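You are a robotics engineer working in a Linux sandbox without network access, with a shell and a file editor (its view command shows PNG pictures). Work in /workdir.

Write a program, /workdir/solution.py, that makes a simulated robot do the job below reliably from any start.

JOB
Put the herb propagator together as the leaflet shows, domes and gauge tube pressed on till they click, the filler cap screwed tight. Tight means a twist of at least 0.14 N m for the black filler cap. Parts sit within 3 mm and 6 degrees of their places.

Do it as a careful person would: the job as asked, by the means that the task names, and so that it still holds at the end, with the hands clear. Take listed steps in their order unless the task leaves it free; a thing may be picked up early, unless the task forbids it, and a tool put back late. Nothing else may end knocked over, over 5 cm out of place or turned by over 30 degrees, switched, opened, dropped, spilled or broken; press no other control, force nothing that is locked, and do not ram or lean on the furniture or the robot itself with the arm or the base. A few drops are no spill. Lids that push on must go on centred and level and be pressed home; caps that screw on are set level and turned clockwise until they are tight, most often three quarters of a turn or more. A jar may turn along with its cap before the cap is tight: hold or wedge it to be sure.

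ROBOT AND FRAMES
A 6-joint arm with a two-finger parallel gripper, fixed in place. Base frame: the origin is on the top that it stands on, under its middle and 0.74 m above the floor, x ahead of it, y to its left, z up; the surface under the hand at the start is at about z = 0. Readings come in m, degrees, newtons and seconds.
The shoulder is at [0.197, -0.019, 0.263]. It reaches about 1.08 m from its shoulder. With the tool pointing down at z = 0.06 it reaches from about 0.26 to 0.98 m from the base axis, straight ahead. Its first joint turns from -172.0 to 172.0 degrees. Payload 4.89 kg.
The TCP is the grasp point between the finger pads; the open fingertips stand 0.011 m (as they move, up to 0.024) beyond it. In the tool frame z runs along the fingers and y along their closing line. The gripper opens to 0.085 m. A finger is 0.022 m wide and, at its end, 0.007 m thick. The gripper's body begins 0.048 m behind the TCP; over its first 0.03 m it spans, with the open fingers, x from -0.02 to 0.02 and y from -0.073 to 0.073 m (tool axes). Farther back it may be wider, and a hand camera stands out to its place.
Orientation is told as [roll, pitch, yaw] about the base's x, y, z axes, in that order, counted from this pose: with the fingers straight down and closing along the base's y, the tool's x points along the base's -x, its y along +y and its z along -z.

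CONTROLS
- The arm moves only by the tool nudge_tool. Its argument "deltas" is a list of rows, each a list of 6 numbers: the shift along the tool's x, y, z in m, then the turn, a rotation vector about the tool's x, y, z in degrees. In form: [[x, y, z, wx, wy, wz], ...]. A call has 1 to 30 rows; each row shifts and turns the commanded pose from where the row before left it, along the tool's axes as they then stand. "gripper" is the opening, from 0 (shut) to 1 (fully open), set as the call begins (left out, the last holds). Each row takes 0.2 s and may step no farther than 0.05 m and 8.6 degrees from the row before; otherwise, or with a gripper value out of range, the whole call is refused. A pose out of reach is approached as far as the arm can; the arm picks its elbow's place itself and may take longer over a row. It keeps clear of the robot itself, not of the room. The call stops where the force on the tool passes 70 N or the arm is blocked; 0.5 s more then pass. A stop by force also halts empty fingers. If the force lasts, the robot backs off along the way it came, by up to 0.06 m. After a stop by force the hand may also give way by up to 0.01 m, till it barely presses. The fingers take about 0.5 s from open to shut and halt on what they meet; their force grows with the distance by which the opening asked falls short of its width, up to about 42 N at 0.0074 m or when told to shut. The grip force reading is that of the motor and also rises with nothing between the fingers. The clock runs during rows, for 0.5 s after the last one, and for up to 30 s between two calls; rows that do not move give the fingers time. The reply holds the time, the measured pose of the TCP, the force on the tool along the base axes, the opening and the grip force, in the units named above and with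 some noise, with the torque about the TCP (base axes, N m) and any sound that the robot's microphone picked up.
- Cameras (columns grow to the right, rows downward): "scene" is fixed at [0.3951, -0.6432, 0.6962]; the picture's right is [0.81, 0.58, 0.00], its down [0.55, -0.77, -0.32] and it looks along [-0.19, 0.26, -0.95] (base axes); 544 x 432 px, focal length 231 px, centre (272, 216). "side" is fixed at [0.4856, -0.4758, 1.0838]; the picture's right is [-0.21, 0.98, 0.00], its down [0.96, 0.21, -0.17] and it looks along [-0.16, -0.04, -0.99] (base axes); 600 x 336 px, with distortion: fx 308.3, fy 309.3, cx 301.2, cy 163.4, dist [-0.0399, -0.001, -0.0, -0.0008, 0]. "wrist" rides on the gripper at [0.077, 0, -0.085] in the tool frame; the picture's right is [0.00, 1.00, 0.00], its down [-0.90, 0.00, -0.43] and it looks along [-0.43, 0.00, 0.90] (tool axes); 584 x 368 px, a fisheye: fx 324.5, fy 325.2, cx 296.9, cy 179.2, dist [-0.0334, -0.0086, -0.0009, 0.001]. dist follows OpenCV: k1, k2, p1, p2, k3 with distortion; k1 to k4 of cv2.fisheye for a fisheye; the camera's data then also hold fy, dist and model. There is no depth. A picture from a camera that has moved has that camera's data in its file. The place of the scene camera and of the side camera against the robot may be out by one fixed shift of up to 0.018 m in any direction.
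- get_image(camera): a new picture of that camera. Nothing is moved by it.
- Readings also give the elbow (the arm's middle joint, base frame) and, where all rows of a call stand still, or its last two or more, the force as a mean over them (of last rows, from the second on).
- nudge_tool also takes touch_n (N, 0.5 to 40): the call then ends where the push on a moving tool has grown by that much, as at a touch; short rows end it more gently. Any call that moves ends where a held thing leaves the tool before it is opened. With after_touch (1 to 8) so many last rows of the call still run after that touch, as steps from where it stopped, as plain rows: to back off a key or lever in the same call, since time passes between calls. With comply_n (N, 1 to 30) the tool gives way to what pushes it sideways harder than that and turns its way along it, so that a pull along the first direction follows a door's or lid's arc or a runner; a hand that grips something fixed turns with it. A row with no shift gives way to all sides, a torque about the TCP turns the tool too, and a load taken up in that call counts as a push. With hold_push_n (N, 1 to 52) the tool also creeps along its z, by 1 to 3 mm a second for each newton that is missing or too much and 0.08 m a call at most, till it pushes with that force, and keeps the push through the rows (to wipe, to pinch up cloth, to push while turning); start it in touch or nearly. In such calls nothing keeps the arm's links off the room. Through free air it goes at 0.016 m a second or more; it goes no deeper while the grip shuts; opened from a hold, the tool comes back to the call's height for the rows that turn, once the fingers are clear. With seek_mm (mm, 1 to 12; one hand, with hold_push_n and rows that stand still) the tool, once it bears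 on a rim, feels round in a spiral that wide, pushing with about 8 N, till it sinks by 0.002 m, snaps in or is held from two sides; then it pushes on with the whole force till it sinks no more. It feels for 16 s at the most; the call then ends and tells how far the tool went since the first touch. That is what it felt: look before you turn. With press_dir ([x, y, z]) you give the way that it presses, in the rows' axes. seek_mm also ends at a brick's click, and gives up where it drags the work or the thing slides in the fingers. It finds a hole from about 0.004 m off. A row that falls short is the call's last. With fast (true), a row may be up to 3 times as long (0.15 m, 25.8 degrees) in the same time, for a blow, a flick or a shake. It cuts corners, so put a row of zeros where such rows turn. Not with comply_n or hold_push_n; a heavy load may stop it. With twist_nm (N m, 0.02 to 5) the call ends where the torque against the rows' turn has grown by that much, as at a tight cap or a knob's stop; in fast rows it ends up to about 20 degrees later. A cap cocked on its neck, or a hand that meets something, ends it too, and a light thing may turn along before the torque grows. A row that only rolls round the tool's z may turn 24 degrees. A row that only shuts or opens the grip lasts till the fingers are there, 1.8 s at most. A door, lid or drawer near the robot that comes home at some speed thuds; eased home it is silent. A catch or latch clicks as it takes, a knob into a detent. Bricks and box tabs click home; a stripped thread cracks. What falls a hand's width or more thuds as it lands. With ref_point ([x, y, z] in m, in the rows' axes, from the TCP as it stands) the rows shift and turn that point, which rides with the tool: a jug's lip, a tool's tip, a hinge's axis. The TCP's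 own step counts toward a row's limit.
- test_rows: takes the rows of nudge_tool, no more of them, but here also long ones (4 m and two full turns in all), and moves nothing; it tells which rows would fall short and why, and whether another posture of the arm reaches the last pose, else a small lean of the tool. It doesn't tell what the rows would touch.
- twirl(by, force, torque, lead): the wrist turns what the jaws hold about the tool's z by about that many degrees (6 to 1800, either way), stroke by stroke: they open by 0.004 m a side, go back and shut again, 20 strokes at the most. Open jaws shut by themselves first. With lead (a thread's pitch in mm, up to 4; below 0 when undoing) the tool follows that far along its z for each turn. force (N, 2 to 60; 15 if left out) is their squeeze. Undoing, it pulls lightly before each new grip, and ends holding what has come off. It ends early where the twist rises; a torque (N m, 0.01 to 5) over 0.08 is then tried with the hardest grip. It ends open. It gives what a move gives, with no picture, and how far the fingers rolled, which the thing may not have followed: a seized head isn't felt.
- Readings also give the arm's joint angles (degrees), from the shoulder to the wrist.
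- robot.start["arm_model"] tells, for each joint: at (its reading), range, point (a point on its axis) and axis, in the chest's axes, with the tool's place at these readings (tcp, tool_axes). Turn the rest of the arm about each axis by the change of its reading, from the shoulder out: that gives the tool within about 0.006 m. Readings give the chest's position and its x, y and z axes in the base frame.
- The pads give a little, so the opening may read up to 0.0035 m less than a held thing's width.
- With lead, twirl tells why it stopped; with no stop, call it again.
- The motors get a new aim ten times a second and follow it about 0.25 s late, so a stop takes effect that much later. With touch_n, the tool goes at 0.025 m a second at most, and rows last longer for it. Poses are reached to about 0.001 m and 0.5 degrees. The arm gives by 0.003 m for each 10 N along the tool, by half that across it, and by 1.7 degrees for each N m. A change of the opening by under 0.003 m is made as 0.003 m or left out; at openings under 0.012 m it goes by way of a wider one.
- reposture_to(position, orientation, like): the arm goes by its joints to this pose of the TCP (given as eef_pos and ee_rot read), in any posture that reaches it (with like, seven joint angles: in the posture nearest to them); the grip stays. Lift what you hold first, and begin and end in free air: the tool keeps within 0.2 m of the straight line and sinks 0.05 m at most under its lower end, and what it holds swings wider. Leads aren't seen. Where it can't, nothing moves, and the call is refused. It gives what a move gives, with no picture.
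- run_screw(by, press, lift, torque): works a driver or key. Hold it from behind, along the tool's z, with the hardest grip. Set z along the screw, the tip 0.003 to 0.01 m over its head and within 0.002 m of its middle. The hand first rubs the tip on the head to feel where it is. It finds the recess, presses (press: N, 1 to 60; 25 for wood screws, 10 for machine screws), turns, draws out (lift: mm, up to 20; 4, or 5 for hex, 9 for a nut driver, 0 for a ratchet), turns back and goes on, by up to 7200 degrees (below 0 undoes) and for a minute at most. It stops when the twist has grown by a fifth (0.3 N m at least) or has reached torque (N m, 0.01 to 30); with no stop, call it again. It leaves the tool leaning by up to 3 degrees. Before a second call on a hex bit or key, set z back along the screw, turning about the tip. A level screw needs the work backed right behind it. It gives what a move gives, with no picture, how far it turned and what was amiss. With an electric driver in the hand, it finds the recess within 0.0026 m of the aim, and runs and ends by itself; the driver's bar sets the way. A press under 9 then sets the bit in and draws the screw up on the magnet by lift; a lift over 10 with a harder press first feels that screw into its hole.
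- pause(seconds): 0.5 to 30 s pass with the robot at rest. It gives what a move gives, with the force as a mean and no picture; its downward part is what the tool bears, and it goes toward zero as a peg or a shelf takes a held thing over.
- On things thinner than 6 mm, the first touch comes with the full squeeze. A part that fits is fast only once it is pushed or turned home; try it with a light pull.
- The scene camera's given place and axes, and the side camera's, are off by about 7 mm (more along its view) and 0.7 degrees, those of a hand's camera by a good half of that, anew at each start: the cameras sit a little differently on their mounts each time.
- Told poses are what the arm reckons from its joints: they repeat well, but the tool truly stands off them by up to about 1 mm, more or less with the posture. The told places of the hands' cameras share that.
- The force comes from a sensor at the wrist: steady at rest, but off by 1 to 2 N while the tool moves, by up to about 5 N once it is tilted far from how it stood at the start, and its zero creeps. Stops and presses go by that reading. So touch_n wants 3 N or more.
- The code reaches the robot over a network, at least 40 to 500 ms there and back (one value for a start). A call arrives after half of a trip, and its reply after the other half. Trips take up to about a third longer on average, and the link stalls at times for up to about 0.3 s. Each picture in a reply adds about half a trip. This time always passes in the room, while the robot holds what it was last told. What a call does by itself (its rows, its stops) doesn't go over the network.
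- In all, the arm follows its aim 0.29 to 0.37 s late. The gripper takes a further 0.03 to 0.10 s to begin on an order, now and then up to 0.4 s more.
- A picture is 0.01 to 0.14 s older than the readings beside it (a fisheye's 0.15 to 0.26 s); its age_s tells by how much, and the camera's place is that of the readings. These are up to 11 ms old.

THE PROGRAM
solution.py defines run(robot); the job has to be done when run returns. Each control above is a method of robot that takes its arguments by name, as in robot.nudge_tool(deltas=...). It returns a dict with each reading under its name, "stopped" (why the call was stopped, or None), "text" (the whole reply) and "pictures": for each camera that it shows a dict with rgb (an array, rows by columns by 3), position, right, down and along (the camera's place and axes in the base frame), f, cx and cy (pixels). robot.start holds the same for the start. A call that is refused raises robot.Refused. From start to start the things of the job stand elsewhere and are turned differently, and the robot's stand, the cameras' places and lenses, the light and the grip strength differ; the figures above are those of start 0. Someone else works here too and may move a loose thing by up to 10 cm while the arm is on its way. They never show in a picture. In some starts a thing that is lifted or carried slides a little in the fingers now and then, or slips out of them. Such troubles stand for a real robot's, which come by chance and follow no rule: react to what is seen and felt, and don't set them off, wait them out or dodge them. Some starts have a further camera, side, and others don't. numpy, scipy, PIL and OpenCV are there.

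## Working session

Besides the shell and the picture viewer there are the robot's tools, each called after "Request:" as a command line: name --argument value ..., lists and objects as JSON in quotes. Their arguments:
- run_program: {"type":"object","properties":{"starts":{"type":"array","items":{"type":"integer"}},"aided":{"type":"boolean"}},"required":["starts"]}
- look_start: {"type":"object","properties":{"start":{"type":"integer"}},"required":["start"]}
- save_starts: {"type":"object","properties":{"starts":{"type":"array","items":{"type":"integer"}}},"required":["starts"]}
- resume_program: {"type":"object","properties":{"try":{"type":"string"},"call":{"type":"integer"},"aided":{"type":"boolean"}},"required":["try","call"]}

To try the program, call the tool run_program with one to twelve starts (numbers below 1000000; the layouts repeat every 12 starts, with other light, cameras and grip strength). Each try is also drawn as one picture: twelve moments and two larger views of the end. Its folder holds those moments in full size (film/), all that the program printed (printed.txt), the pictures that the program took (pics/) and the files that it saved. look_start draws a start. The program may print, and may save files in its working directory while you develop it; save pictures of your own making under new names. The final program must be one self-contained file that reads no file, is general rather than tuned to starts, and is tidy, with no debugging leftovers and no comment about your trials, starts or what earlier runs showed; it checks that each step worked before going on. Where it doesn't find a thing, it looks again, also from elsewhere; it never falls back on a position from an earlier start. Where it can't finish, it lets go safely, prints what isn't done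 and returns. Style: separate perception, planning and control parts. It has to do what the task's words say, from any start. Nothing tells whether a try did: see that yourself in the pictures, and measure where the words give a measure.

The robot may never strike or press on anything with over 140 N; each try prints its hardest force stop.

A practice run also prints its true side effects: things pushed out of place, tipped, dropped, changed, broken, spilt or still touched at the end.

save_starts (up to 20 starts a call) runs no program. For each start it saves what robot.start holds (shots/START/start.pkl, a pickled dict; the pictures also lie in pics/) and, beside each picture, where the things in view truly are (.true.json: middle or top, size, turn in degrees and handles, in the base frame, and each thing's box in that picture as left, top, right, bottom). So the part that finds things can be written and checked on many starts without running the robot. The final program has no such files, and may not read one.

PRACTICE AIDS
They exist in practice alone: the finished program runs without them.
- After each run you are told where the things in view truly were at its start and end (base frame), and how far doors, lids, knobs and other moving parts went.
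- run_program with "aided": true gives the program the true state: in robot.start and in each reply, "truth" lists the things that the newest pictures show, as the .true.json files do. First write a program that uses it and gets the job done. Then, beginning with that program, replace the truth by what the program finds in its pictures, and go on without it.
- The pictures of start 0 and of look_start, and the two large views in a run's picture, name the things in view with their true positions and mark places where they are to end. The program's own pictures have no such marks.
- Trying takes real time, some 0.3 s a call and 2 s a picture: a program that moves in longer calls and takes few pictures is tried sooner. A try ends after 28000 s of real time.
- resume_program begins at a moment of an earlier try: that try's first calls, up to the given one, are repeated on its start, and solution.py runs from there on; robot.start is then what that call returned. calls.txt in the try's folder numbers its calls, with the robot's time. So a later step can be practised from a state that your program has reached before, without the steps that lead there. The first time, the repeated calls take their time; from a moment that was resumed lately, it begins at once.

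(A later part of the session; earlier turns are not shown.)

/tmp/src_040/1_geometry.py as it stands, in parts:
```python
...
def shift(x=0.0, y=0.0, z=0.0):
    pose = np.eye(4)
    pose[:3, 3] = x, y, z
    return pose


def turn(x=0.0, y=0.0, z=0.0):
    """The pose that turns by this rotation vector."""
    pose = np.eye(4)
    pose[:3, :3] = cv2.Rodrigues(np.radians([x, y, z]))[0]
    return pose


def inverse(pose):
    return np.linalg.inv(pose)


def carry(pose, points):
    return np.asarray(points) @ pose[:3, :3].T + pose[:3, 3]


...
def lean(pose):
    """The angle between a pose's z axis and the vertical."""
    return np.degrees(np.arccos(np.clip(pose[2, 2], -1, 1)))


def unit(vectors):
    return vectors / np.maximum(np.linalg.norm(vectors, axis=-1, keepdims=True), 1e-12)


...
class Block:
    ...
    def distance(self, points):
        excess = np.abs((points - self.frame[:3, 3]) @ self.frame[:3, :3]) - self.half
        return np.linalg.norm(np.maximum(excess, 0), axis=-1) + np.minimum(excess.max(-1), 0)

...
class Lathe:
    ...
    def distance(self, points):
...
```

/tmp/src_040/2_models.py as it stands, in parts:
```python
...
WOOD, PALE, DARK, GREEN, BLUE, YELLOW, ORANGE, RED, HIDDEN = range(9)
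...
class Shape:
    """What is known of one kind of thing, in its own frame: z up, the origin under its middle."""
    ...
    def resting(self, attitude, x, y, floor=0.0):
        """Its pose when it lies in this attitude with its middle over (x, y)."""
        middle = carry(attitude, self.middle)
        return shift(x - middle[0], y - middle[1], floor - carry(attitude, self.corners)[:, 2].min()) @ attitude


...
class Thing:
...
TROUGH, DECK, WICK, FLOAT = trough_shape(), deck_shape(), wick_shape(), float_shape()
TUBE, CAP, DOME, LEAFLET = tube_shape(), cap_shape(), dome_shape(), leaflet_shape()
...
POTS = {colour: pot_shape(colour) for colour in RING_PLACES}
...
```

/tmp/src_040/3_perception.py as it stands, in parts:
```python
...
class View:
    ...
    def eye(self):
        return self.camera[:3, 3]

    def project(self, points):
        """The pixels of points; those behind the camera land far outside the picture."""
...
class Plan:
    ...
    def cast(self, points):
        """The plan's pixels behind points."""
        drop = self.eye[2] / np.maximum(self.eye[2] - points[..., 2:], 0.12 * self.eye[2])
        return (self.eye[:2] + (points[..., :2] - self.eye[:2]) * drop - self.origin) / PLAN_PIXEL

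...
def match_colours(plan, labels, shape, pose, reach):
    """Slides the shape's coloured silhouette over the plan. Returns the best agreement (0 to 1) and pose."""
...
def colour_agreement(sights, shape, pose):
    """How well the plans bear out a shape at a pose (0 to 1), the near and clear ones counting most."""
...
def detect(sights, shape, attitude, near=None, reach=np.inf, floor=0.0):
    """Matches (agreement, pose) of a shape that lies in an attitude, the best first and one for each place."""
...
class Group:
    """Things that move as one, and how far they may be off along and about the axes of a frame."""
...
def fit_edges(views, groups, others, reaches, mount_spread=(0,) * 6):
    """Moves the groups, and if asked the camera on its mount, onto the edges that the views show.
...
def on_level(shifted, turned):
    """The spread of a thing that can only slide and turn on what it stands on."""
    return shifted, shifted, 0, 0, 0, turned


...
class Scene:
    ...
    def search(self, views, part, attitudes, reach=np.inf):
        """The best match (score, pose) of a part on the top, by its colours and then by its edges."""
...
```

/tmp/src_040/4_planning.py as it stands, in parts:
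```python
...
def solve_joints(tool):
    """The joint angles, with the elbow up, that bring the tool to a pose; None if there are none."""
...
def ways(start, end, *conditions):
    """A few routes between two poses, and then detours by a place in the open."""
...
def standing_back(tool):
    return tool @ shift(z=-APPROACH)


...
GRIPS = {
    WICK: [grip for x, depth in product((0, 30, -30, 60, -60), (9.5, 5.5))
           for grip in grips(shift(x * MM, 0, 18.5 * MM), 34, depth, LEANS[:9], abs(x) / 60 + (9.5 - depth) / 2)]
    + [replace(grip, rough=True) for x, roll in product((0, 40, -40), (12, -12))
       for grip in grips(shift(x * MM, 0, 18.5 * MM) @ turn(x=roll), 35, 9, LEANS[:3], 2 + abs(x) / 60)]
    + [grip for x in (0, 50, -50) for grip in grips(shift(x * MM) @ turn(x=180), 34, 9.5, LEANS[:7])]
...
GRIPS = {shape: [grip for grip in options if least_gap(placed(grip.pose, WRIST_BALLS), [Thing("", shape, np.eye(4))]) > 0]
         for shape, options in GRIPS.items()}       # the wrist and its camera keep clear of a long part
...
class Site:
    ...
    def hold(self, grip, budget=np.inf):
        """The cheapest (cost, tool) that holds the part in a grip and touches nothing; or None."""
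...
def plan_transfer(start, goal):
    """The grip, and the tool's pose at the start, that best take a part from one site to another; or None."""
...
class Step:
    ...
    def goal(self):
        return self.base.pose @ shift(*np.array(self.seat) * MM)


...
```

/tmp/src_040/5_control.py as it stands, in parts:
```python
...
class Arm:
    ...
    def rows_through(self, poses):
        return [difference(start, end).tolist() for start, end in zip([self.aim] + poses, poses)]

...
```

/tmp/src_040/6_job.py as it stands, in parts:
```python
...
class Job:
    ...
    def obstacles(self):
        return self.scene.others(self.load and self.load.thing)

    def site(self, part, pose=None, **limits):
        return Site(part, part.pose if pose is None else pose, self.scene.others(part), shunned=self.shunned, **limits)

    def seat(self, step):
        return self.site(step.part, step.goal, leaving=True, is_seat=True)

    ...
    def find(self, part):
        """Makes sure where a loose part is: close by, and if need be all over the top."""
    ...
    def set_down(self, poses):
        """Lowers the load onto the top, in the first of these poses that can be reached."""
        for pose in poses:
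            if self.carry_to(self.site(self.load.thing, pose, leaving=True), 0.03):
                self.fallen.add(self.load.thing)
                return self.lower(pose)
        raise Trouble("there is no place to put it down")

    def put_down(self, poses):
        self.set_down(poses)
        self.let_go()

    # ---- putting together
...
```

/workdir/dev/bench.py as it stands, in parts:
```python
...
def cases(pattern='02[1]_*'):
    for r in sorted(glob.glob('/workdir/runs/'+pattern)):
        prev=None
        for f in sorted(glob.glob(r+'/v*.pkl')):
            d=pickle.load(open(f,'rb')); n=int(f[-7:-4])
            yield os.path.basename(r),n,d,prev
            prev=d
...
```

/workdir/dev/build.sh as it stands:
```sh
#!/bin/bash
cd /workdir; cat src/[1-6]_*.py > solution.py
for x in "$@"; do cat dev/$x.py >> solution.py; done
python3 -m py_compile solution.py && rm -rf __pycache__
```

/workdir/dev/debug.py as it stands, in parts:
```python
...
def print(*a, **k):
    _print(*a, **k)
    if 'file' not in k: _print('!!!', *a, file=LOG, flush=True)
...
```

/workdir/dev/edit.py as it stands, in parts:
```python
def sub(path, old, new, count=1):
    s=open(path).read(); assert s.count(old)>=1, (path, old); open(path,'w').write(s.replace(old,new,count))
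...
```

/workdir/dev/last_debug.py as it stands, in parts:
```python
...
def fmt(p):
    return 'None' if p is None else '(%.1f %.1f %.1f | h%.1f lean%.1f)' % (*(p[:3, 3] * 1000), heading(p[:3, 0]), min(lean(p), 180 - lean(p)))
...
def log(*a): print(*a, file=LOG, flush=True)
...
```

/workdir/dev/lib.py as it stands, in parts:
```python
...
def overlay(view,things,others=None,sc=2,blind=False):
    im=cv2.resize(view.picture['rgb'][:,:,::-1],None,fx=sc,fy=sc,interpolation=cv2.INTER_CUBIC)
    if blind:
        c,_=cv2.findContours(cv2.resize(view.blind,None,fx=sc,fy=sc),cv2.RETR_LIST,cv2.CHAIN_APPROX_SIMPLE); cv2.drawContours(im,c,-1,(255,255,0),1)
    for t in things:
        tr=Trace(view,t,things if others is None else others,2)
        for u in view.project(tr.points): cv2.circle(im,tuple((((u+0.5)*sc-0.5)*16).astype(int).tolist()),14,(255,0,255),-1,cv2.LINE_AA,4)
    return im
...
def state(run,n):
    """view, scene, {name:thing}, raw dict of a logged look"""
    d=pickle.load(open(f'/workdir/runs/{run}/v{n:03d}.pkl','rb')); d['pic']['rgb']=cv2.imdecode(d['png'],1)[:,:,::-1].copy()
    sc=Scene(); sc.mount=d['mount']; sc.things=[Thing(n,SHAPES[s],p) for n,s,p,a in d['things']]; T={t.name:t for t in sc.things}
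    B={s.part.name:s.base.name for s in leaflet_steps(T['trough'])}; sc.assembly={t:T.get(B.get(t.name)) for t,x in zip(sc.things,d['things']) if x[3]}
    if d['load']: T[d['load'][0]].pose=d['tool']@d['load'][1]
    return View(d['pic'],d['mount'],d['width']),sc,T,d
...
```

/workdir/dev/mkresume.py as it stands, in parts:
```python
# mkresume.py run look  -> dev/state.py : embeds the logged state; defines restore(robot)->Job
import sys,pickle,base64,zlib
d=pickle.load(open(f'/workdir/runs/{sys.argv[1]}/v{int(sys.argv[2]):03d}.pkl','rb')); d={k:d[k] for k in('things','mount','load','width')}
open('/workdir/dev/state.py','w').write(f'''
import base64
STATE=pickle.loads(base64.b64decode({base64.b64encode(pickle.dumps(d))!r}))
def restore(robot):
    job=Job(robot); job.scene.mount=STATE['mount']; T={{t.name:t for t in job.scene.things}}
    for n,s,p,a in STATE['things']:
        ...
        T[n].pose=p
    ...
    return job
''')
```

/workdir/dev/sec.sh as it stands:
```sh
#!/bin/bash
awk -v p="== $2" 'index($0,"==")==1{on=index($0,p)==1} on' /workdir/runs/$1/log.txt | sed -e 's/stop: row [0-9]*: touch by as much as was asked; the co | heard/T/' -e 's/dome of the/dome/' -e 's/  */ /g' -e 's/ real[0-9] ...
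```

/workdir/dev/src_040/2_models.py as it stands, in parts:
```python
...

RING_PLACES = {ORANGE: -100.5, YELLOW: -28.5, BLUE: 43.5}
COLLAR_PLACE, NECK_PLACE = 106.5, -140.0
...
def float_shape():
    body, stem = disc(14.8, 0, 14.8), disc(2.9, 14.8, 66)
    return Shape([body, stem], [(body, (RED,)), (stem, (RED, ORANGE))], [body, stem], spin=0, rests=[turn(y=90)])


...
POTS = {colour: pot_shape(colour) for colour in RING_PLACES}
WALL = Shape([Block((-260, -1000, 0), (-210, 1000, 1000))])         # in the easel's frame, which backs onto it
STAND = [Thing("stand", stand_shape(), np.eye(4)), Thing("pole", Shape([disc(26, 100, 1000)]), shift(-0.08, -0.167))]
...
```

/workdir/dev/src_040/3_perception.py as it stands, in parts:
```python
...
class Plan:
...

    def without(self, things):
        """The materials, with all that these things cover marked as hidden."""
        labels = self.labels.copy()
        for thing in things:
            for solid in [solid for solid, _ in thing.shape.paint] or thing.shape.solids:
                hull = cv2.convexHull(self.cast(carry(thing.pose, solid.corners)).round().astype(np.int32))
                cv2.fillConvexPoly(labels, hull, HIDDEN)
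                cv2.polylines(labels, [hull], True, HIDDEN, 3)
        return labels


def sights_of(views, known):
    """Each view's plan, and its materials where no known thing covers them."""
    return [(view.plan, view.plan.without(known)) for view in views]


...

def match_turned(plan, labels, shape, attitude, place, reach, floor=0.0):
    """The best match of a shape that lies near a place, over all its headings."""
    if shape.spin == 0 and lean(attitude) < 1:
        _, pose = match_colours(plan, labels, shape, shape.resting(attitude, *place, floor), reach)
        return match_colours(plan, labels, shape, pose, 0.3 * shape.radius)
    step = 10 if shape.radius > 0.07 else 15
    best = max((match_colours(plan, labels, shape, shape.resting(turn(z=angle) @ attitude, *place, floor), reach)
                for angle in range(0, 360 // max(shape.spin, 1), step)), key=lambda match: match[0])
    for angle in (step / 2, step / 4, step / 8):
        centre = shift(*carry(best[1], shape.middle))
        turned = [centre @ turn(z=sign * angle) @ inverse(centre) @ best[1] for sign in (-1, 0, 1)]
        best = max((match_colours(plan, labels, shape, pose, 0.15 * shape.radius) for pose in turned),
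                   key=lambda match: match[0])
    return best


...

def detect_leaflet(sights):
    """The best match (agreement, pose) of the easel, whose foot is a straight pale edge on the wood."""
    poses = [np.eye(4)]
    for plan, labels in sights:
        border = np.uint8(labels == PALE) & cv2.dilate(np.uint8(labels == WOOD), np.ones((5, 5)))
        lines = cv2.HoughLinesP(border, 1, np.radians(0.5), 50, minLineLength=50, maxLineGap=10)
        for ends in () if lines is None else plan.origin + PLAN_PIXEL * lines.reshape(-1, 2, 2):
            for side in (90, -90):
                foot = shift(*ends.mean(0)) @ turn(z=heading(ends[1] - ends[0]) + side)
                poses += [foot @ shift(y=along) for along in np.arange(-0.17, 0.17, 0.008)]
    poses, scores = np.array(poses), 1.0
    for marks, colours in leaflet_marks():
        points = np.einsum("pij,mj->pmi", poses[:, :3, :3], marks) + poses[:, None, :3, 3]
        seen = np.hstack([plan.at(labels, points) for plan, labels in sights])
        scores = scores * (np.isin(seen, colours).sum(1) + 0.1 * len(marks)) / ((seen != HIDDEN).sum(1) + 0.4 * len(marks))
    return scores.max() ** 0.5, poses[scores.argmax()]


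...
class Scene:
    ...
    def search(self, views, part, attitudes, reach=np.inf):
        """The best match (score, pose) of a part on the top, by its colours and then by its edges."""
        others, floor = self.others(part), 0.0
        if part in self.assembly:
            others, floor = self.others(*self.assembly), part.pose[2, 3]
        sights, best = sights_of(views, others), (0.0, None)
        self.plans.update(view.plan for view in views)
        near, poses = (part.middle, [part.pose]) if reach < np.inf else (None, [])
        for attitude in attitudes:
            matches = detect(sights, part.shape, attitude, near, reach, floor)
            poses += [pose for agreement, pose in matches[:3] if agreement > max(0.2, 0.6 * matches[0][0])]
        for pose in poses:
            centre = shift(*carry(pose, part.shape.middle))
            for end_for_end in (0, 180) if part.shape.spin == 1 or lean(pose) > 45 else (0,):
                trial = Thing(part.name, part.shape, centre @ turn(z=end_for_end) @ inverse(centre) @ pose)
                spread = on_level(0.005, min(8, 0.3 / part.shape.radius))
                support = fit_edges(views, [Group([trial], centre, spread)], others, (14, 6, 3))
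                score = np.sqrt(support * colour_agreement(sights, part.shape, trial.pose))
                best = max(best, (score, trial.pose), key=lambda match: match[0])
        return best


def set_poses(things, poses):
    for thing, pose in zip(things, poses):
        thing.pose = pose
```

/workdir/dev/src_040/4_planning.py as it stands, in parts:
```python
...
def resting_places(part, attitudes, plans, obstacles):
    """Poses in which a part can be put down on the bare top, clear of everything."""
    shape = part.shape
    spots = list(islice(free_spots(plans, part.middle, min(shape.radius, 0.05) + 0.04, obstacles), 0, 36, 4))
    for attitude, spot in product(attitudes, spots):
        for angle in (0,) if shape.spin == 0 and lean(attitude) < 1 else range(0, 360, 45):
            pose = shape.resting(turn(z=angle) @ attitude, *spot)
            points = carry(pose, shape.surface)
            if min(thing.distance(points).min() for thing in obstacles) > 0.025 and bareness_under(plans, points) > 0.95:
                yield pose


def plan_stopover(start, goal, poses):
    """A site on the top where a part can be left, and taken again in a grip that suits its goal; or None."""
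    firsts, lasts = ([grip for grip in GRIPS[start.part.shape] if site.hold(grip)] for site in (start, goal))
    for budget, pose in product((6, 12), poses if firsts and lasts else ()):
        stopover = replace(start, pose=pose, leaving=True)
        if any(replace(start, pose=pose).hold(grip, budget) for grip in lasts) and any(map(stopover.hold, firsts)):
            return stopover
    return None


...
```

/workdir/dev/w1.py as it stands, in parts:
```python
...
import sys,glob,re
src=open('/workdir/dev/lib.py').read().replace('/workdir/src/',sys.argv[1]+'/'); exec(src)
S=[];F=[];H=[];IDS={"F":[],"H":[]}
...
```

View /workdir/dev/a.png

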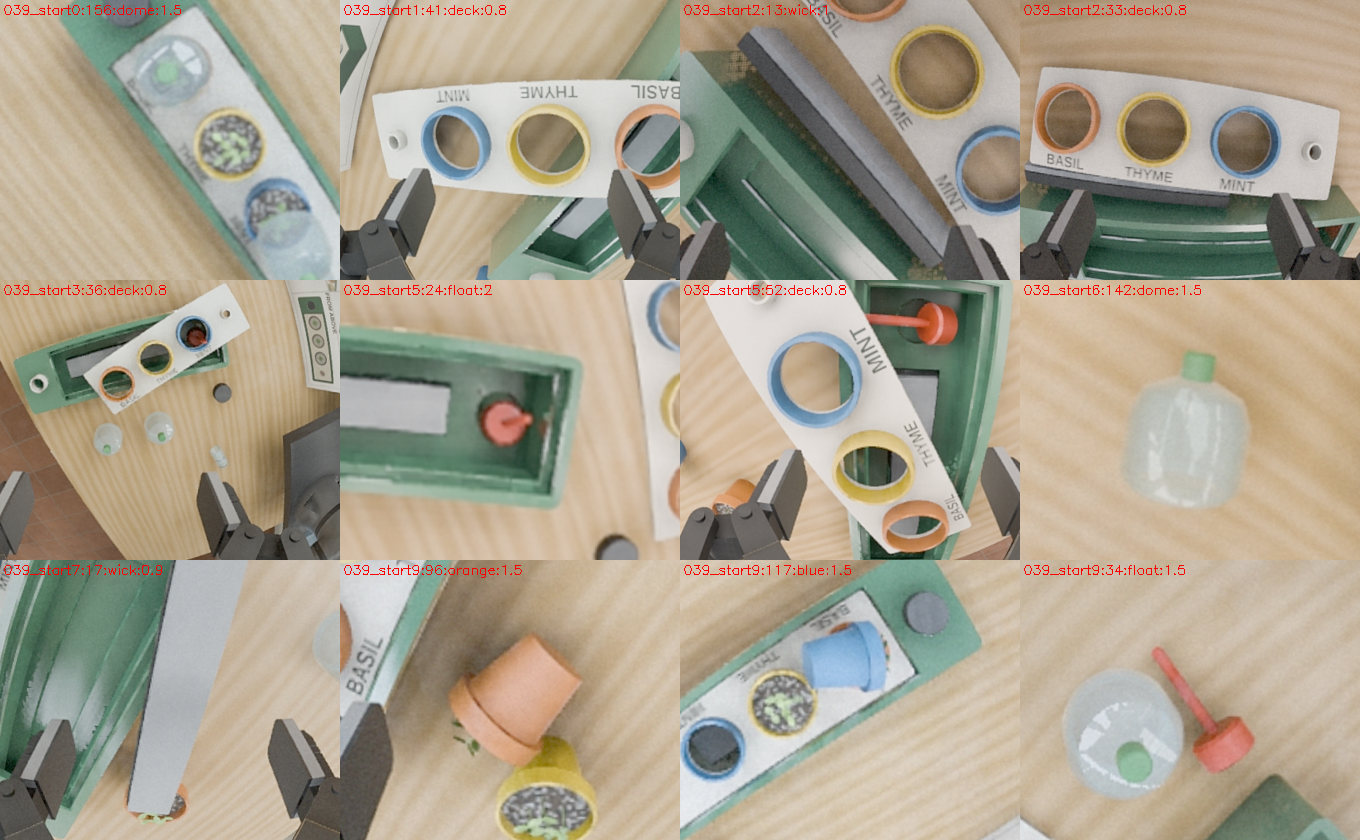

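```bash
cd /workdir; dev/sec.sh 039_start6 "dome of the yellow" | awk '/LANDED/{on=1} on' | head -40; dev/sec.sh 039_start0 "float" | awk '/LANDED/{on=1} on' | head -50; cat dev/why.py dev/feas.py dev/edit.py
```

```text
!!! LANDED dome yellow pot off49 z27 tilt 92
!!! dome yellow pot: dropped
 look 142 (304.9 -270.3 144.8 | h119.9 lean0.1) call 620 t1146
 search dome yellow pot 0.80 (306.9 -270.3 28.0 | h-66.8 lean88.0) err[-0.3 -0.8 -0.1] tilt92 0.4s
 fit dome blue pot 1 0.86 >0.86 0.2 -0.6 -0.0 err[0.2 -1.8 0.0] tilt0
 grasp dome yellow pot 10 (283.9 -198.9 37.5 | h129.6 lean42.9) gap3.9
 NOT ALLOWED (283.9 -198.9 37.5 | h129.6 lean42.9)
 NOT ALLOWED (283.9 -198.9 37.5 | h129.6 lean42.9)
 NOT ALLOWED (283.9 -198.9 37.5 | h129.6 lean42.9)
 NOT ALLOWED (283.9 -198.9 37.5 | h129.6 lean42.9)
 NOT ALLOWED (283.9 -198.9 37.5 | h129.6 lean42.9)
 NOT ALLOWED (283.9 -198.9 37.5 | h129.6 lean42.9)
 NOT ALLOWED (283.9 -198.9 37.5 | h129.6 lean42.9)
 NOT ALLOWED (283.9 -198.9 37.5 | h129.6 lean42.9)
!!! dome yellow pot: there is no clear way to it
 look 143 (285.5 -225.4 141.6 | h119.9 lean0.1) call 632 t1158
 search dome yellow pot 0.77 (306.9 -271.1 28.0 | h-67.6 lean88.0) err[0.1 -1.5 -0.1] tilt92 0.4s
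 fit dome blue pot 1 0.80 >0.80 0.3 0.0 -0.0 err[0.4 -1.8 0.0] tilt0
 grasp dome yellow pot 9 (284.9 -199.4 37.5 | h-51.2 lean42.9) gap3.9
 NOT ALLOWED (284.9 -199.4 37.5 | h-51.2 lean42.9)
 NOT ALLOWED (284.9 -199.4 37.5 | h-51.2 lean42.9)
 NOT ALLOWED (284.9 -199.4 37.5 | h-51.2 lean42.9)
 NOT ALLOWED (284.9 -199.4 37.5 | h-51.2 lean42.9)
 NOT ALLOWED (284.9 -199.4 37.5 | h-51.2 lean42.9)
 NOT ALLOWED (284.9 -199.4 37.5 | h-51.2 lean42.9)
 NOT ALLOWED (284.9 -199.4 37.5 | h-51.2 lean42.9)
 NOT ALLOWED (284.9 -199.4 37.5 | h-51.2 lean42.9)
!!! dome yellow pot: there is no clear way to it
 look 144 (285.5 -226.0 141.9 | h119.9 lean0.1) call 644 t1171
 search dome yellow pot 0.80 (307.1 -271.1 28.0 | h-67.4 lean88.0) err[0.2 -1.5 -0.1] tilt92 0.4s
 fit dome blue pot 1 0.80 >0.80 0.1 -0.0 -0.0 err[0.5 -1.9 0.0] tilt0
 grasp dome yellow pot 10 (284.8 -199.5 37.5 | h129.0 lean42.9) gap3.9
 NOT ALLOWED (284.8 -199.5 37.5 | h129.0 lean42.9)
 NOT ALLOWED (284.8 -199.5 37.5 | h129.0 lean42.9)
 NOT ALLOWED (284.8 -199.5 37.5 | h129.0 lean42.9)
 NOT ALLOWED (284.8 -199.5 37.5 | h129.0 lean42.9)
 NOT ALLOWED (284.8 -199.5 37.5 | h129.0 lean42.9)
 NOT ALLOWED (284.8 -199.5 37.5 | h129.0 lean42.9)
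 NOT ALLOWED (284.8 -199.5 37.5 | h129.0 lean42.9)
 NOT ALLOWED (284.8 -199.5 37.5 | h129.0 lean42.9)
!!! LANDED float off99 z15 tilt 90
!!! float: dropped
 look 32 (209.9 -370.9 148.8 | h89.9 lean0.3) call 118 t237
 search float 0.87 (142.4 -381.4 14.8 | h-165.9 lean90.0) err[0.4 0.6 -0.2] tilt90 0.3s
 look 33 (119.6 -372.8 130.2 | h60.1 lean0.1) call 121 t240
 search float 0.90 (142.5 -382.1 14.8 | h-166.0 lean90.0) err[0.5 -0.1 -0.2] tilt90 0.4s
 fit pot deck 1 0.93 >0.93 -0.2 -0.3 -0.2 err[-0.2 -0.4 -0.5] tilt0
 fit gauge tube 1 0.95 >0.95 -0.1 -0.1 0.0 err[1.2 -0.8 -0.7] tilt90
 grasp float 19 (119.2 -387.9 33.2 | h14.0 lean0.0) gap8.8
 look 34 (119.2 -387.0 68.2 | h13.9 lean0.3) call 125 t250
 fit float 1 0.83 >0.83 -0.1 0.1 0.0 err[0.4 0.0 -0.2] tilt90
 stop: row 4: touch by as much as was asked; the com | heard None (119.1 -387.1 45.2 | h13.9 lean0.4) [-0.5, 0.5, 2.0] w24.8
!!! float: the hand met something
 look 35 (126.5 -381.8 129.8 | h29.9 lean0.1) call 130 t260
 search float 0.87 (142.7 -382.9 14.8 | h-165.7 lean90.0) err[0.7 -0.1 -0.2] tilt90 0.3s
 fit gauge tube 1 0.92 >0.92 -0.2 0.2 -0.0 err[1.0 -0.6 -0.7] tilt90
 grasp float 20 (119.5 -388.9 33.2 | h-165.7 lean0.0) gap8.8
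 look 36 (119.2 -389.0 67.9 | h-165.7 lean0.3) call 134 t273
 fit float 1 0.69/0.69 >0.69 0.1 -0.1 0.1 err[0.9 -0.2 -0.2] tilt90
 stop: row 4: touch by as much as was asked; the com | heard None (119.2 -389.3 46.3 | h-165.7 lean0.4) [0.2, 0.7, 0.9] w24.0
!!! float: the hand met something
 look 37 (120.3 -375.3 129.9 | h59.7 lean0.1) call 139 t286
 search float 0.88 (143.1 -383.6 14.8 | h-165.4 lean90.0) err[1.2 0.1 -0.2] tilt90 0.4s
 fit pot deck 1 0.91 >0.91 -0.2 -0.2 -0.1 err[-0.4 -0.6 -0.5] tilt0
 fit gauge tube 1 0.95 >0.95 0.1 -0.2 -0.0 err[1.0 -0.8 -0.7] tilt90
 grasp float 21 (135.9 -385.5 43.8 | h-75.4 lean0.0) gap19.3
 look 38 (136.2 -385.4 78.6 | h-75.6 lean0.0) call 143 t299
 fit float 1 0.80/0.90 >0.80 -0.0 0.5 -0.0 err[1.1 0.6 -0.2] tilt90
 look 39 (136.4 -385.1 43.8 | h-75.6 lean0.0) call 145 t302
 fit float 1 0.58/0.61 >0.58 -0.0 0.0 -0.1 err[1.1 0.6 -0.2] tilt90
 look 40 (136.4 -385.1 43.7 | h-75.6 lean0.0) call 148 t306
 fit float 1 0.78/0.83 >0.78 0.2 -0.2 0.1 err[0.8 0.5 -0.2] tilt91
 width 16.0
 stop: row 2: touch by as much as was asked; the com | heard None (355.0 -280.2 43.8 | h89.5 lean0.1) [0.1, 0.8, 1.0] w16.0
 bears at 0.1
 look 41 (380.0 -262.0 129.9 | h90.0 lean0.1) call 158 t329
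 search float 0.93 (347.5 -280.3 14.9 | h89.2 lean90.0) err[-0.5 -0.6 -0.1] tilt90 0.8s
 fit gauge tube 1 0.81 >0.81 -1.0 1.0 0.1 err[0.0 0.1 -0.7] tilt90
 fit dome orange pot 1 0.84 >0.84 -1.3 0.2 -0.0 err[-0.3 -0.9 0.0] tilt0
 fit dome yellow pot 1 0.69/0.75 >0.69 -1.2 0.2 0.0 err[0.8 0.7 0.0] tilt0
 fit dome blue pot 1 0.83 >0.83 -0.7 0.1 0.0 err[1.7 -0.0 0.0] tilt0
 grasp float 8 (419.5 -281.1 25.9 | h179.4 lean45.0) gap1.2
 look 42 (444.2 -281.8 50.2 | h179.6 lean45.2) call 162 t339
 fit float 1 0.78/0.79 >0.78 0.4 0.0 0.1 err[-0.1 -0.6 -0.1] tilt90
 look 43 (419.9 -281.0 25.7 | h179.6 lean45.2) call 164 t342
 fit float 1 0.76/0.76 >0.76 -0.1 0.0 0.1 err[-0.2 -0.6 -0.1] tilt90
 look 44 (419.9 -281.0 25.7 | h179.6 lean45.2) call 167 t346
 fit float 1 0.69/0.69 >0.69 0.2 -0.4 0.0 err[-0.1 0.2 0.0] tilt90
 width 6.0
 stop: row 5: the held thing left the tool; the comm | heard None (456.7 -310.9 118.8 | h179.6 lean45.0) [-1.4, 4.5, 0.3] w0.0
exec(open('dev/lib.py').read())
def blame(tool,opening,ob):
    out=[]
    for nm,t in (('at',tool),('-25',tool@shift(z=-.025)),('-80',standing_back(tool))):
        j=solve_joints(t)
        if j is None: out.append((-1,nm,'ik','')); continue
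        u,f,w=(placed(fr,b) for fr,b in zip(link_frames(j),LINK_BALLS)); body=placed(t,WRIST_BALLS)
        out.append(((np.linalg.norm(body[:, None, :3] - u[:, :3], axis=2) - body[:, 3:] - u[:, 3]).min(),nm,'body','upper'))
        for ln,b in (('upper',u[3:]),('fore',f),('wrist',w),('body',body),('hand',placed(t,hand_balls(round(opening,3))))):
            out+=[(least_gap(b,[o]),nm,ln,o.name) for o in ob]+[((b[:,2]-b[:,3]).min(),nm,ln,'table')]
    return sorted(out)
if __name__=='__main__':
  for a in sys.argv[1:]:
    l,name=a.split(':'); sc,steps=layout(int(l))
    for st in steps:
        p=st.part
        if name in p.name: break
        p.pose=st.goal
    ob=sc.others(p); res=[]
    for i,g in enumerate(GRIPS[p.shape]):
        for lk in p.shape.likenesses:
            tool=p.pose@lk@g.pose
            if lean(tool@TOOL_DOWN)>80 or solve_joints(tool) is None: continue
            b=blame(tool,min(.085,g.width+REACHING_ROOM),ob); res.append((b[0][0],i,fmt(tool),[(round(1000*x[0]),*x[1:]) for x in b[:3]]))
    print(a,fmt(p.pose),len(res))
    for r in sorted(res,key=lambda r:-r[0])[:5]: print('   ',*r[1:])
exec(open('dev/lib.py').read())
def plan_route(*a): return next(routes(*a),None)
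def show(a,b,tr):
    g,tool=tr; pl=b.hold(g)[1]; p=a.part
    ok=plan_route(tool,shift(z=.05)@pl,g.width,a.obstacles,Load(p,inverse(tool)@a.pose,g.width)) is not None
    return '#%d %d°%.0f>%d°%.0f%s'%(GRIPS[p.shape].index(g),round(lean(tool@TOOL_DOWN)),1000*a.gap(tool,g.width),round(lean(pl@TOOL_DOWN)),1000*b.gap(pl,g.width),'' if ok else ' NOROUTE')
for l in map(int,sys.argv[1:]):
    sc,steps=layout(l); out='%2d'%l; t=time.time(); s={7:19}.get(l,l)
    P0=np.array([x.part.middle[:2] for x in steps]); bareness=lambda pl,sp,r: float(np.linalg.norm(P0-sp,axis=1).min()<.15); home=shift(*steps[0].base.middle[:2],.25)@turn(z=heading(steps[0].base.middle))@TOOL_DOWN
    for st in steps:
        p=st.part; ob=sc.others(p); a,b=Site(p,p.pose,ob),Site(p,st.goal,ob,True,True); tr=plan_transfer(a,b); out+=' | '+p.name[:4]
        v=next((v for v in islice(viewpoints(p.middle,.2,home,ob),12) if plan_route(home,v,.085,sc.others())),None)
        if v is None: out+=' NOVIEW'
        if tr is None:
            so=plan_stopover(a,b,list(islice(free_spots([],p.middle,p.shape.radius+.04,ob),0,36,4)))
            if so is None: out+=' NONE(p%d,g%d)'%(sum(bool(a.hold(g)) for g in GRIPS[p.shape]),sum(bool(b.hold(g)) for g in GRIPS[p.shape]))
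            else:
                c=replace(a,pose=so.pose); tr=plan_transfer(a,so); out+=show(a,so,tr)+' VIA '+show(c,b,plan_transfer(c,b))
        else: out+=show(a,b,tr)
        if tr and plan_route(home,standing_back(tr[1]),min(.085,tr[0].width+.018),sc.others()) is None: out+=' NOWAYTOPICK'
        p.pose=st.goal
    print(out,'%.0fs'%(time.time()-t))
def sub(path, old, new, count=1):
    s=open(path).read(); assert s.count(old)>=1, (path, old); open(path,'w').write(s.replace(old,new,count))
G='/workdir/src/1_geometry.py'; M='/workdir/src/2_models.py'; C='/workdir/src/5_control.py'; J='/workdir/src/6_job.py'; P='/workdir/src/3_perception.py'; L='/workdir/src/4_planning.py'
```

```bash
cd /workdir; python3 dev/mkresume.py 039_start6 142; cat > dev/exp.py <<'E'
def run(robot):
    job=restore(robot); arm=job.arm; step=job.S['dome of the yellow pot']; part=step.part
    job.fallen.add(part); job.find(part)
    grip,tool=plan_transfer(job.site(part),job.seat(step))
    print(solve_joints(tool), solve_joints(standing_back(tool)), solve_joints(arm.aim))
    for legs in islice(ways(arm.aim,standing_back(tool),0.04,job.obstacles(),None),2):
        poses=[*chain(*legs),tool]
        print(len(poses), robot.test_rows(deltas=arm.rows_through(poses[::-1 - len(poses) // 30][::-1]))['text'][:900])
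        print([solve_joints(p).round().tolist() for p in poses[-8:]])
E
dev/build.sh debug state exp
```

```text
(no output)
```

Request:
resume_program --try "039_start6" --call 620 --aided true

```text
start 6: the program crashed; ended at 1149 s after 3 calls; force stops 0; side effects: gr filler on the floor; picture: runs/041_start6/film.png
truly, at the start (base frame, m): green herb trough middle [0.548, -0.108, 0.035], turned -152.0 degrees; felt wick bar middle [0.778, -0.499, 0.009], turned 82.0 degrees; red float middle [0.3, -0.383, 0.034], turned -127.0 degrees; cream pot deck middle [0.572, -0.34, 0.01], turned -170.0 degrees; orange basil pot middle [0.921, -0.357, 0.033], turned 12.0 degrees; yellow thyme pot middle [0.778, -0.105, 0.033], turned 14.0 degrees; blue mint pot middle [0.897, -0.207, 0.033], turned 112.0 degrees; clear dome middle [0.284, -0.104, 0.031], turned 15.0 degrees; clear dome middle [0.24, -0.297, 0.031], turned -153.0 degrees; clear dome middle [0.142, -0.276, 0.031], turned -44.0 degrees; clear gauge tube middle [0.38, -0.301, 0.013], turned 74.0 degrees; black filler cap middle [0.201, -0.122, 0.008], turned -73.0 degrees; herb propagator leaflet middle [0.52, -0.564, 0.133], turned -180.0 degrees
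truly, at the end (base frame, m): green herb trough middle [0.548, -0.109, 0.035], turned -152.0 degrees; felt wick bar middle [0.549, -0.108, 0.015], turned -152.0 degrees; red float middle [0.427, -0.171, 0.04], turned -93.0 degrees; cream pot deck middle [0.521, -0.122, 0.056], turned -152.0 degrees; orange basil pot middle [0.611, -0.076, 0.058], turned 51.0 degrees; yellow thyme pot middle [0.546, -0.109, 0.058], turned 74.0 degrees; blue mint pot middle [0.482, -0.142, 0.058], turned 115.0 degrees; clear dome middle [0.611, -0.076, 0.103], turned 58.0 degrees; clear dome middle [0.295, -0.241, 0.027], turned -158.0 degrees; clear dome middle [0.142, -0.276, 0.031], turned -44.0 degrees; clear gauge tube middle [0.427, -0.171, 0.076], turned 88.0 degrees; black filler cap middle [1.327, -0.398, -0.722], turned 135.0 degrees; herb propagator leaflet middle [0.52, -0.564, 0.133], turned -180.0 degrees
Traceback (most recent call last):
  File "solution.py", line 2030, in run
    grip,tool=plan_transfer(job.site(part),job.seat(step))
    ^^^^^^^^^
TypeError: cannot unpack non-iterable NoneType object
```

```bash
cd /workdir; cat > dev/exp.py <<'E'
def run(robot):
    job=restore(robot); arm=job.arm; step=job.S['dome of the yellow pot']; part=step.part
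    job.fallen.add(part); job.find(part); site=job.site(part)
    for i,grip in enumerate(GRIPS[DOME]):
        h=site.hold(grip)
        if h: print(i,'%.1f'%h[0],fmt(h[1]),solve_joints(h[1]), solve_joints(standing_back(h[1])))
    tool=site.hold(GRIPS[DOME][10])[1]
    for legs in islice(ways(arm.aim,standing_back(tool),0.04,job.obstacles(),None),1):
        poses=[*chain(*legs),tool]
        print(len(poses), robot.test_rows(deltas=arm.rows_through(poses[::-1 - len(poses) // 30][::-1]))['text'][:900])
        print([solve_joints(p).round().tolist() for p in poses[-8:]])
E
dev/build.sh debug state exp
```

```text
(no output)
```

Request:
resume_program --try "039_start6" --call 620 --aided true

```text
start 6: the program ran to its end; ended at 1150 s after 4 calls; force stops 0; side effects: gr filler on the floor; picture: runs/042_start6/film.png
truly, at the start (base frame, m): green herb trough middle [0.548, -0.108, 0.035], turned -152.0 degrees; felt wick bar middle [0.778, -0.499, 0.009], turned 82.0 degrees; red float middle [0.3, -0.383, 0.034], turned -127.0 degrees; cream pot deck middle [0.572, -0.34, 0.01], turned -170.0 degrees; orange basil pot middle [0.921, -0.357, 0.033], turned 12.0 degrees; yellow thyme pot middle [0.778, -0.105, 0.033], turned 14.0 degrees; blue mint pot middle [0.897, -0.207, 0.033], turned 112.0 degrees; clear dome middle [0.284, -0.104, 0.031], turned 15.0 degrees; clear dome middle [0.24, -0.297, 0.031], turned -153.0 degrees; clear dome middle [0.142, -0.276, 0.031], turned -44.0 degrees; clear gauge tube middle [0.38, -0.301, 0.013], turned 74.0 degrees; black filler cap middle [0.201, -0.122, 0.008], turned -73.0 degrees; herb propagator leaflet middle [0.52, -0.564, 0.133], turned -180.0 degrees
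truly, at the end (base frame, m): green herb trough middle [0.548, -0.109, 0.035], turned -152.0 degrees; red float middle [0.427, -0.171, 0.04], turned -93.0 degrees; cream pot deck middle [0.521, -0.122, 0.056], turned -152.0 degrees; orange basil pot middle [0.611, -0.076, 0.058], turned 51.0 degrees; yellow thyme pot middle [0.546, -0.109, 0.058], turned 74.0 degrees; blue mint pot middle [0.482, -0.142, 0.058], turned 115.0 degrees; clear dome middle [0.611, -0.076, 0.103], turned 58.0 degrees; clear dome middle [0.295, -0.241, 0.027], turned -158.0 degrees; clear dome middle [0.142, -0.276, 0.031], turned -44.0 degrees; clear gauge tube middle [0.427, -0.171, 0.076], turned 88.0 degrees; herb propagator leaflet middle [0.52, -0.564, 0.133], turned -180.0 degrees
9 5.7 (284.2 -199.1 37.5 | h-51.1 lean42.9) [ -37.77   51.43  157.01  226.76  129.54 -164.65] [ -25.56   24.06  158.44  190.45  132.34 -148.9 ]
10 5.1 (284.2 -199.1 37.5 | h128.9 lean42.9) [-37.77  51.43 157.01 226.76 129.54  15.35] [-25.56  24.06 158.44 190.45 132.34  31.1 ]
11 3.3 (286.9 -203.1 39.4 | h120.2 lean34.2) [-41.54  31.7  152.72 187.73 124.07  21.4 ] [-33.01  11.22 149.44 158.18 124.13  31.69]
12 3.9 (286.9 -203.1 39.4 | h-59.8 lean34.2) [ -41.54   31.7   152.72  187.73  124.07 -158.6 ] [ -33.01   11.22  149.44  158.18  124.13 -148.31]
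17 6.2 (297.0 -240.2 38.3 | h118.0 lean26.5) [-55.15  36.93 156.79 212.99 108.5    6.74] [-49.09  10.17 158.54 185.95 110.4   12.84]
19 5.5 (298.0 -242.3 38.9 | h115.7 lean20.4) [-56.11  28.05 153.29 192.58 107.19   8.32] [-51.28   5.19 152.44 167.36 108.07  13.31]
25 5.6 (300.2 -247.4 39.5 | h116.5 lean22.6) [-55.98  30.54 153.91 198.76 107.64   7.52] [-50.85   6.77 154.01 173.45 108.83  12.78]
27 5.8 (296.0 -253.0 37.5 | h-67.5 lean15.1) [-81.65  19.66 153.15 170.98  74.98 165.31] [-85.74  -2.59 151.06 145.55  75.15 161.08]
28 4.1 (298.5 -251.9 37.9 | h112.5 lean2.0) [-69.34  19.93 150.28 172.21  89.93  -1.87] [-69.35  -0.01 147.84 149.82  89.93  -1.89]
9 would fall short: row 9 (row 9: the arm would meet the robot's body; short by 0.013 m and 0.0 degrees; no clear posture reaches the last pose from here; it does with the tool turned by [-8.0, 10.0, -7.0] degrees about the base axes)
[[-54.0, 4.0, 148.0, 155.0, 105.0, 5.0], [-47.0, 7.0, 150.0, 162.0, 112.0, 12.0], [-39.0, 10.0, 153.0, 169.0, 119.0, 18.0], [-33.0, 13.0, 156.0, 175.0, 125.0, 25.0], [-26.0, 15.0, 158.0, 181.0, 132.0, 31.0], [-26.0, 16.0, 158.0, 182.0, 132.0, 31.0], [-26.0, 24.0, 158.0, 190.0, 132.0, 31.0], [-38.0, 51.0, 157.0, 227.0, 130.0, 15.0]]
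```

```bash
cd /workdir
PYTHONPATH=dev python3 - <<'E'
from edit import *
sub(P,'''    def without(self, things):
        """The materials, with all that these things cover marked as hidden."""
        labels = self.labels.copy()
        for thing in things:
            for solid in [solid for solid, _ in thing.shape.paint] or thing.shape.solids:
                hull = cv2.convexHull(self.cast(carry(thing.pose, solid.corners)).round().astype(np.int32))
                cv2.fillConvexPoly(labels, hull, HIDDEN)
                cv2.polylines(labels, [hull], True, HIDDEN, 3)
        return labels


def sights_of(views, known):
    """Each view's plan, and its materials where no known thing covers them."""
    return [(view.plan, view.plan.without(known)) for view in views]
''','''    def patches(self, things):
        """The outline and the colours of each piece of these things."""
        for thing in things:
            for solid, colours in thing.shape.paint or [(solid, ()) for solid in thing.shape.solids]:
                yield cv2.convexHull(self.cast(carry(thing.pose, solid.corners)).round().astype(np.int32)), colours

    def without(self, known, beneath):
        """The materials, hidden where known things cover them and where those beneath show their own colours."""
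        labels, own = self.labels.copy(), np.zeros_like(self.labels)
        for hull, colours in self.patches(beneath):
            cv2.fillConvexPoly(own, hull, sum(1 << colour for colour in colours))
        labels[(own >> labels) & 1 > 0] = HIDDEN
        for hull, _ in self.patches(known):
            cv2.fillConvexPoly(labels, hull, HIDDEN)
            cv2.polylines(labels, [hull], True, HIDDEN, 3)
        return labels


def sights_of(views, known, beneath=()):
    """Each view's plan, and those of its materials that nothing else accounts for."""
    return [(view.plan, view.plan.without(known, beneath)) for view in views]
''')
sub(P,'''def detect_leaflet(sights):''','''def triangulate(sights, shape, pose, reach):
    """Shifts a pose to where the lines of sight onto its best matches meet; returns (agreement, pose)."""
    middle, normal, pull = carry(pose, shape.middle), 0.002 * np.eye(3), np.zeros(3)
    for plan, labels in sights:
        score, matched = match_colours(plan, labels, shape, pose, reach)
        sight = unit(carry(matched, shape.middle) - plan.eye)
        across = score ** 2 * (np.eye(3) - np.outer(sight, sight))
        normal, pull = normal + across, pull + across @ (plan.eye - middle)
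    pose = shift(*np.linalg.solve(normal, pull)) @ pose
    pose = shift(z=max(0.0, -carry(pose, shape.corners)[:, 2].min())) @ pose
    return colour_agreement(sights, shape, pose), pose


def match_askew(sights, shape, pose):
    """The best match (agreement, pose) that is reached from a pose by turning and shifting it every way."""
    best, middle = triangulate(sights, shape, pose, 0.04), shift(*shape.middle)
    for angle in (30, 15, 15, 7, 4):
        for axis, sign in product(np.eye(3)[:3 if shape.spin else 2], (1, -1)):
            turned = best[1] @ middle @ turn(*sign * angle * axis) @ inverse(middle)
            best = max(best, triangulate(sights, shape, turned, 0.015), key=lambda match: match[0])
    return best


def detect_askew(sights, shape, near, reach):
    """Matches (agreement, pose) of a shape that may lie at any height and slant, the best first."""
    starts = []
    for attitude, floor in product([np.eye(4), *shape.rests], (0.01, 0.05)):
        starts += detect(sights, shape, attitude, near, reach, floor)[:2]
    starts.sort(key=lambda match: -match[0])
    return sorted((match_askew(sights, shape, pose) for _, pose in starts[:6]), key=lambda match: -match[0])


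def detect_leaflet(sights):''')
sub(P,'''        for pose in poses:
            centre = shift(*carry(pose, part.shape.middle))
            for end_for_end in (0, 180) if part.shape.spin == 1 or lean(pose) > 45 else (0,):
                trial = Thing(part.name, part.shape, centre @ turn(z=end_for_end) @ inverse(centre) @ pose)
                spread = on_level(0.005, min(8, 0.3 / part.shape.radius))
                support = fit_edges(views, [Group([trial], centre, spread)], others, (14, 6, 3))
                score = np.sqrt(support * colour_agreement(sights, part.shape, trial.pose))
                best = max(best, (score, trial.pose), key=lambda match: match[0])
        return best
''','''        spread = on_level(0.005, min(8, 0.3 / part.shape.radius))
        return best_of(matches_by_edges(views, sights, part.shape, poses, spread, others))

    def search_askew(self, views, part, reach):
        """The best match (score, pose) of a part that may lean on other things or lie on them."""
        others = self.others(part)
        beneath = [other for other in others if other.shape is TROUGH or other.shape in PARTS]
        sights = sights_of(views, [other for other in others if other not in beneath], beneath)
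        poses = [pose for _, pose in detect_askew(sights, part.shape, part.middle, reach)[:4]]
        spread = (0.004,) * 3 + (min(8, 0.4 / part.shape.radius),) * 3
        return best_of((score, pose) for score, pose in matches_by_edges(views, sights, part.shape, poses, spread, others)
                       if least_distance(carry(pose, part.shape.surface), others) > -0.005)


def matches_by_edges(views, sights, shape, poses, spread, others):
    """Lays a shape onto its edges from each of these poses, also end for end; yields (score, pose)."""
    for pose in poses:
        centre = shift(*carry(pose, shape.middle))
        for end_for_end in (0, 180) if shape.spin == 1 or lean(pose) > 45 else (0,):
            trial = Thing("", shape, centre @ turn(z=end_for_end) @ inverse(centre) @ pose)
            support = fit_edges(views, [Group([trial], centre, spread)], others, (14, 6, 3))
            yield np.sqrt(support * colour_agreement(sights, shape, trial.pose)), trial.pose
''')
sub(P,"sights, best = sights_of(views, others), (0.0, None)","sights = sights_of(views, others)")
sub(P,'''def match_turned(''','''def best_of(matches):
    """Of pairs (score, pose), the one with the highest score."""
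    return max(matches, key=lambda match: match[0], default=(0.0, None))


def match_turned(''')
sub(P,'''    best = max((match_colours(plan, labels, shape, shape.resting(turn(z=angle) @ attitude, *place, floor), reach)
                for angle in range(0, 360 // max(shape.spin, 1), step)), key=lambda match: match[0])''','''    best = best_of(match_colours(plan, labels, shape, shape.resting(turn(z=angle) @ attitude, *place, floor), reach)
                   for angle in range(0, 360 // max(shape.spin, 1), step))''')
sub(P,'''        best = max((match_colours(plan, labels, shape, pose, 0.15 * shape.radius) for pose in turned),
                   key=lambda match: match[0])''','''        best = best_of(match_colours(plan, labels, shape, pose, 0.15 * shape.radius) for pose in turned)''')
sub(P,"best = max(best, triangulate(sights, shape, turned, 0.015), key=lambda match: match[0])","best = best_of([best, triangulate(sights, shape, turned, 0.015)])")
sub(M,'''RING_PLACES = {''','''def least_distance(points, things):
    return min(thing.distance(points).min() for thing in things)


RING_PLACES = {''')
sub(M,'''WALL = Shape(''','''PARTS = (WICK, FLOAT, DECK, TUBE, CAP, DOME, *POTS.values())
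WALL = Shape(''')
sub(M,'''[body, stem], spin=0, rests=[turn(y=90)])''','''[body, stem], spin=0,
                 rests=[turn(y=90), turn(y=103)])''')
sub(L,"if min(thing.distance(points).min() for thing in obstacles) > 0.025 and","if least_distance(points, obstacles) > 0.025 and")
sub(L,'''    firsts, lasts = ([grip for grip in GRIPS[start.part.shape] if site.hold(grip)] for site in (start, goal))
    for budget, pose in product((6, 12), poses if firsts and lasts else ()):
        stopover = replace(start, pose=pose, leaving=True)
        if any(replace(start, pose=pose).hold(grip, budget) for grip in lasts) and any(map(stopover.hold, firsts)):
            return stopover
    return None''','''    options = GRIPS[start.part.shape]
    lasts, poses = [grip for grip in options if goal.hold(grip)], list(poses)
    for budget in (6, 12, 20):
        firsts = [grip for grip in options if start.hold(grip, budget)]
        for pose in poses if firsts else ():
            stopover = replace(start, pose=pose, leaving=True)
            if any(replace(start, pose=pose).hold(grip, budget) for grip in lasts) and any(map(stopover.hold, firsts)):
                return stopover
    return None''')
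E
cat > dev/ask.py <<'E'
# ask.py [case idx...] : offline askew search on logged drops -> dev/a.png
import sys; exec(open('/workdir/dev/lib.py').read())
CASES=[('039_start0',156,'dome of the yellow pot'),('039_start1',41,'pot deck'),('039_start2',33,'pot deck'),('039_start3',36,'pot deck'),('039_start5',24,'float'),('039_start5',52,'pot deck'),('039_start7',17,'wick bar'),('039_start9',117,'blue pot')]
CASES+=eval(open('/workdir/dev/cases.txt').read()) if os.path.exists('/workdir/dev/cases.txt') else []
KEYS={'dome':'dome','pot deck':'deck','float':'float','wick':'wick','blue':'blue','orange':'orange','yellow':'yellow','gauge':'tube','filler':'cap'}
tiles=[]
for i in map(int,sys.argv[1:]) if sys.argv[1:] else range(len(CASES)):
    run,n,name=CASES[i][:3]; S=[state(run,n+k) for k in range(CASES[i][3] if len(CASES[i])>3 else 4)]; views=[s[0] for s in S]; _,sc,T,d=S[0]; part=T[name]
    key=next(v for k,v in KEYS.items() if name.startswith(k))
    tr=[t for s in S for t in s[3]['truth'] if key in t['name'] and (key!='dome' or t['tilt']>5)]; tr=min(tr,key=lambda t:np.linalg.norm(part.middle-t['centre']))
    t0=time.time(); flat=sc.search(views,part,[np.eye(4)]+part.shape.rests,0.2); t1=time.time(); score,pose=sc.search_askew(views,part,0.2)
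    e=lambda p: None if p is None else ((carry(p,part.shape.middle)-tr['centre'])*1000).round(1)
    print(i,run,name,'flat %.2f'%flat[0],e(flat[1]),'askew %.2f'%score,e(pose),'lean %.0f/%d'%(lean(pose) if pose is not None else -1,tr['tilt']),'%.0f+%.0fs'%(t1-t0,time.time()-t1),flush=True)
    if pose is None: continue
    part.pose=pose
    for v in views[:2]:
        z=1 if part.shape.radius>.07 else 2; im=overlay(v,[part],sc.others(),sc=z); c=(v.project(np.array(tr['centre']))*z).astype(int); x=np.clip(c[0]-170,0,im.shape[1]-340); y=np.clip(c[1]-140,0,im.shape[0]-280)
        t=im[y:y+280,x:x+340].copy(); cv2.putText(t,str(i),(3,14),0,.5,(0,0,255),1); tiles.append(t)
while len(tiles)%4: tiles.append(0*tiles[0])
cv2.imwrite('/workdir/dev/a.png',np.vstack([np.hstack(tiles[i:i+4]) for i in range(0,len(tiles),4)]))
E
python3 dev/ask.py
```

```text
Traceback (most recent call last):
  File "/workdir/dev/ask.py", line 10, in <module>
    tr=[t for s in S for t in s[3]['truth'] if key in t['name'] and (key!='dome' or t['tilt']>5)]; tr=min(tr,key=lambda t:np.linalg.norm(part.middle-t['centre']))
                                                                                                      ~~~^^^^^^^^^^^^^^^^^^^^^^^^^^^^^^^^^^^^^^^^^^^^^^^^^^^^^^^^^
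  File "/workdir/dev/ask.py", line 10, in <lambda>
    tr=[t for s in S for t in s[3]['truth'] if key in t['name'] and (key!='dome' or t['tilt']>5)]; tr=min(tr,key=lambda t:np.linalg.norm(part.middle-t['centre']))
                                                                                                                                         ^^^^^^^^^^^
  File "/workdir/src/2_models.py", line 61, in middle
    return carry(self.pose, self.shape.middle)
  File "/workdir/src/1_geometry.py", line 47, in carry
    return np.asarray(points) @ pose[:3, :3].T + pose[:3, 3]
                                ~~~~^^^^^^^^
TypeError: 'NoneType' object is not subscriptable
```

```bash
cd /workdir; python3 - <<'E'
s=open('dev/ask.py').read()
s=s.replace("    key=next(","    if part.pose is None:\n        l=[l for l in open(f'/workdir/runs/{run}/log.txt') if 'DROP '+name in l][0]; part.pose=shift(*np.array(l.split('(')[1].split()[:2],float)/1000)\n    key=next(")
open('dev/ask.py','w').write(s)
E
python3 dev/ask.py
```

```text
0 039_start0 dome of the yellow pot flat 0.00 [ -1.9  -4.4 -77. ] askew 0.38 [-14.9  -0.9   6.2] lean 54/29 1+6s
1 039_start1 pot deck flat 0.37 [ 16.2  -8.3 -38.5] askew 0.75 [-0.  -0.8  0.6] lean 17/17 4+7s
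2 039_start2 pot deck flat 0.44 [  5.5   2.3 -15.5] askew 0.75 [0.9 0.4 0.5] lean 23/23 4+7s
3 039_start3 pot deck flat 0.00 [ -6.7   9.6 -56.5] askew 0.71 [ 0.1  0.  -0.4] lean 2/0 2+6s
4 039_start5 float flat 0.00 [11.3 40.1 -9. ] askew 0.71 [ 0.5 -0.5  4.5] lean 13/14 1+4s
5 039_start5 pot deck flat 0.16 [-99.3  25.2 -56.5] askew 0.77 [ 0.5  0.7 -0.3] lean 0/0 3+11s
6 039_start7 wick bar flat 0.28 [ 10.9   5.2 -54.8] askew 0.79 [ 1.   1.5 -1.2] lean 1/4 1+6s
7 039_start9 blue pot flat 0.00 [ -0.6  64.2 -50. ] askew 0.71 [ 1.3  0.3 -0.5] lean 101/100 1+7s
```

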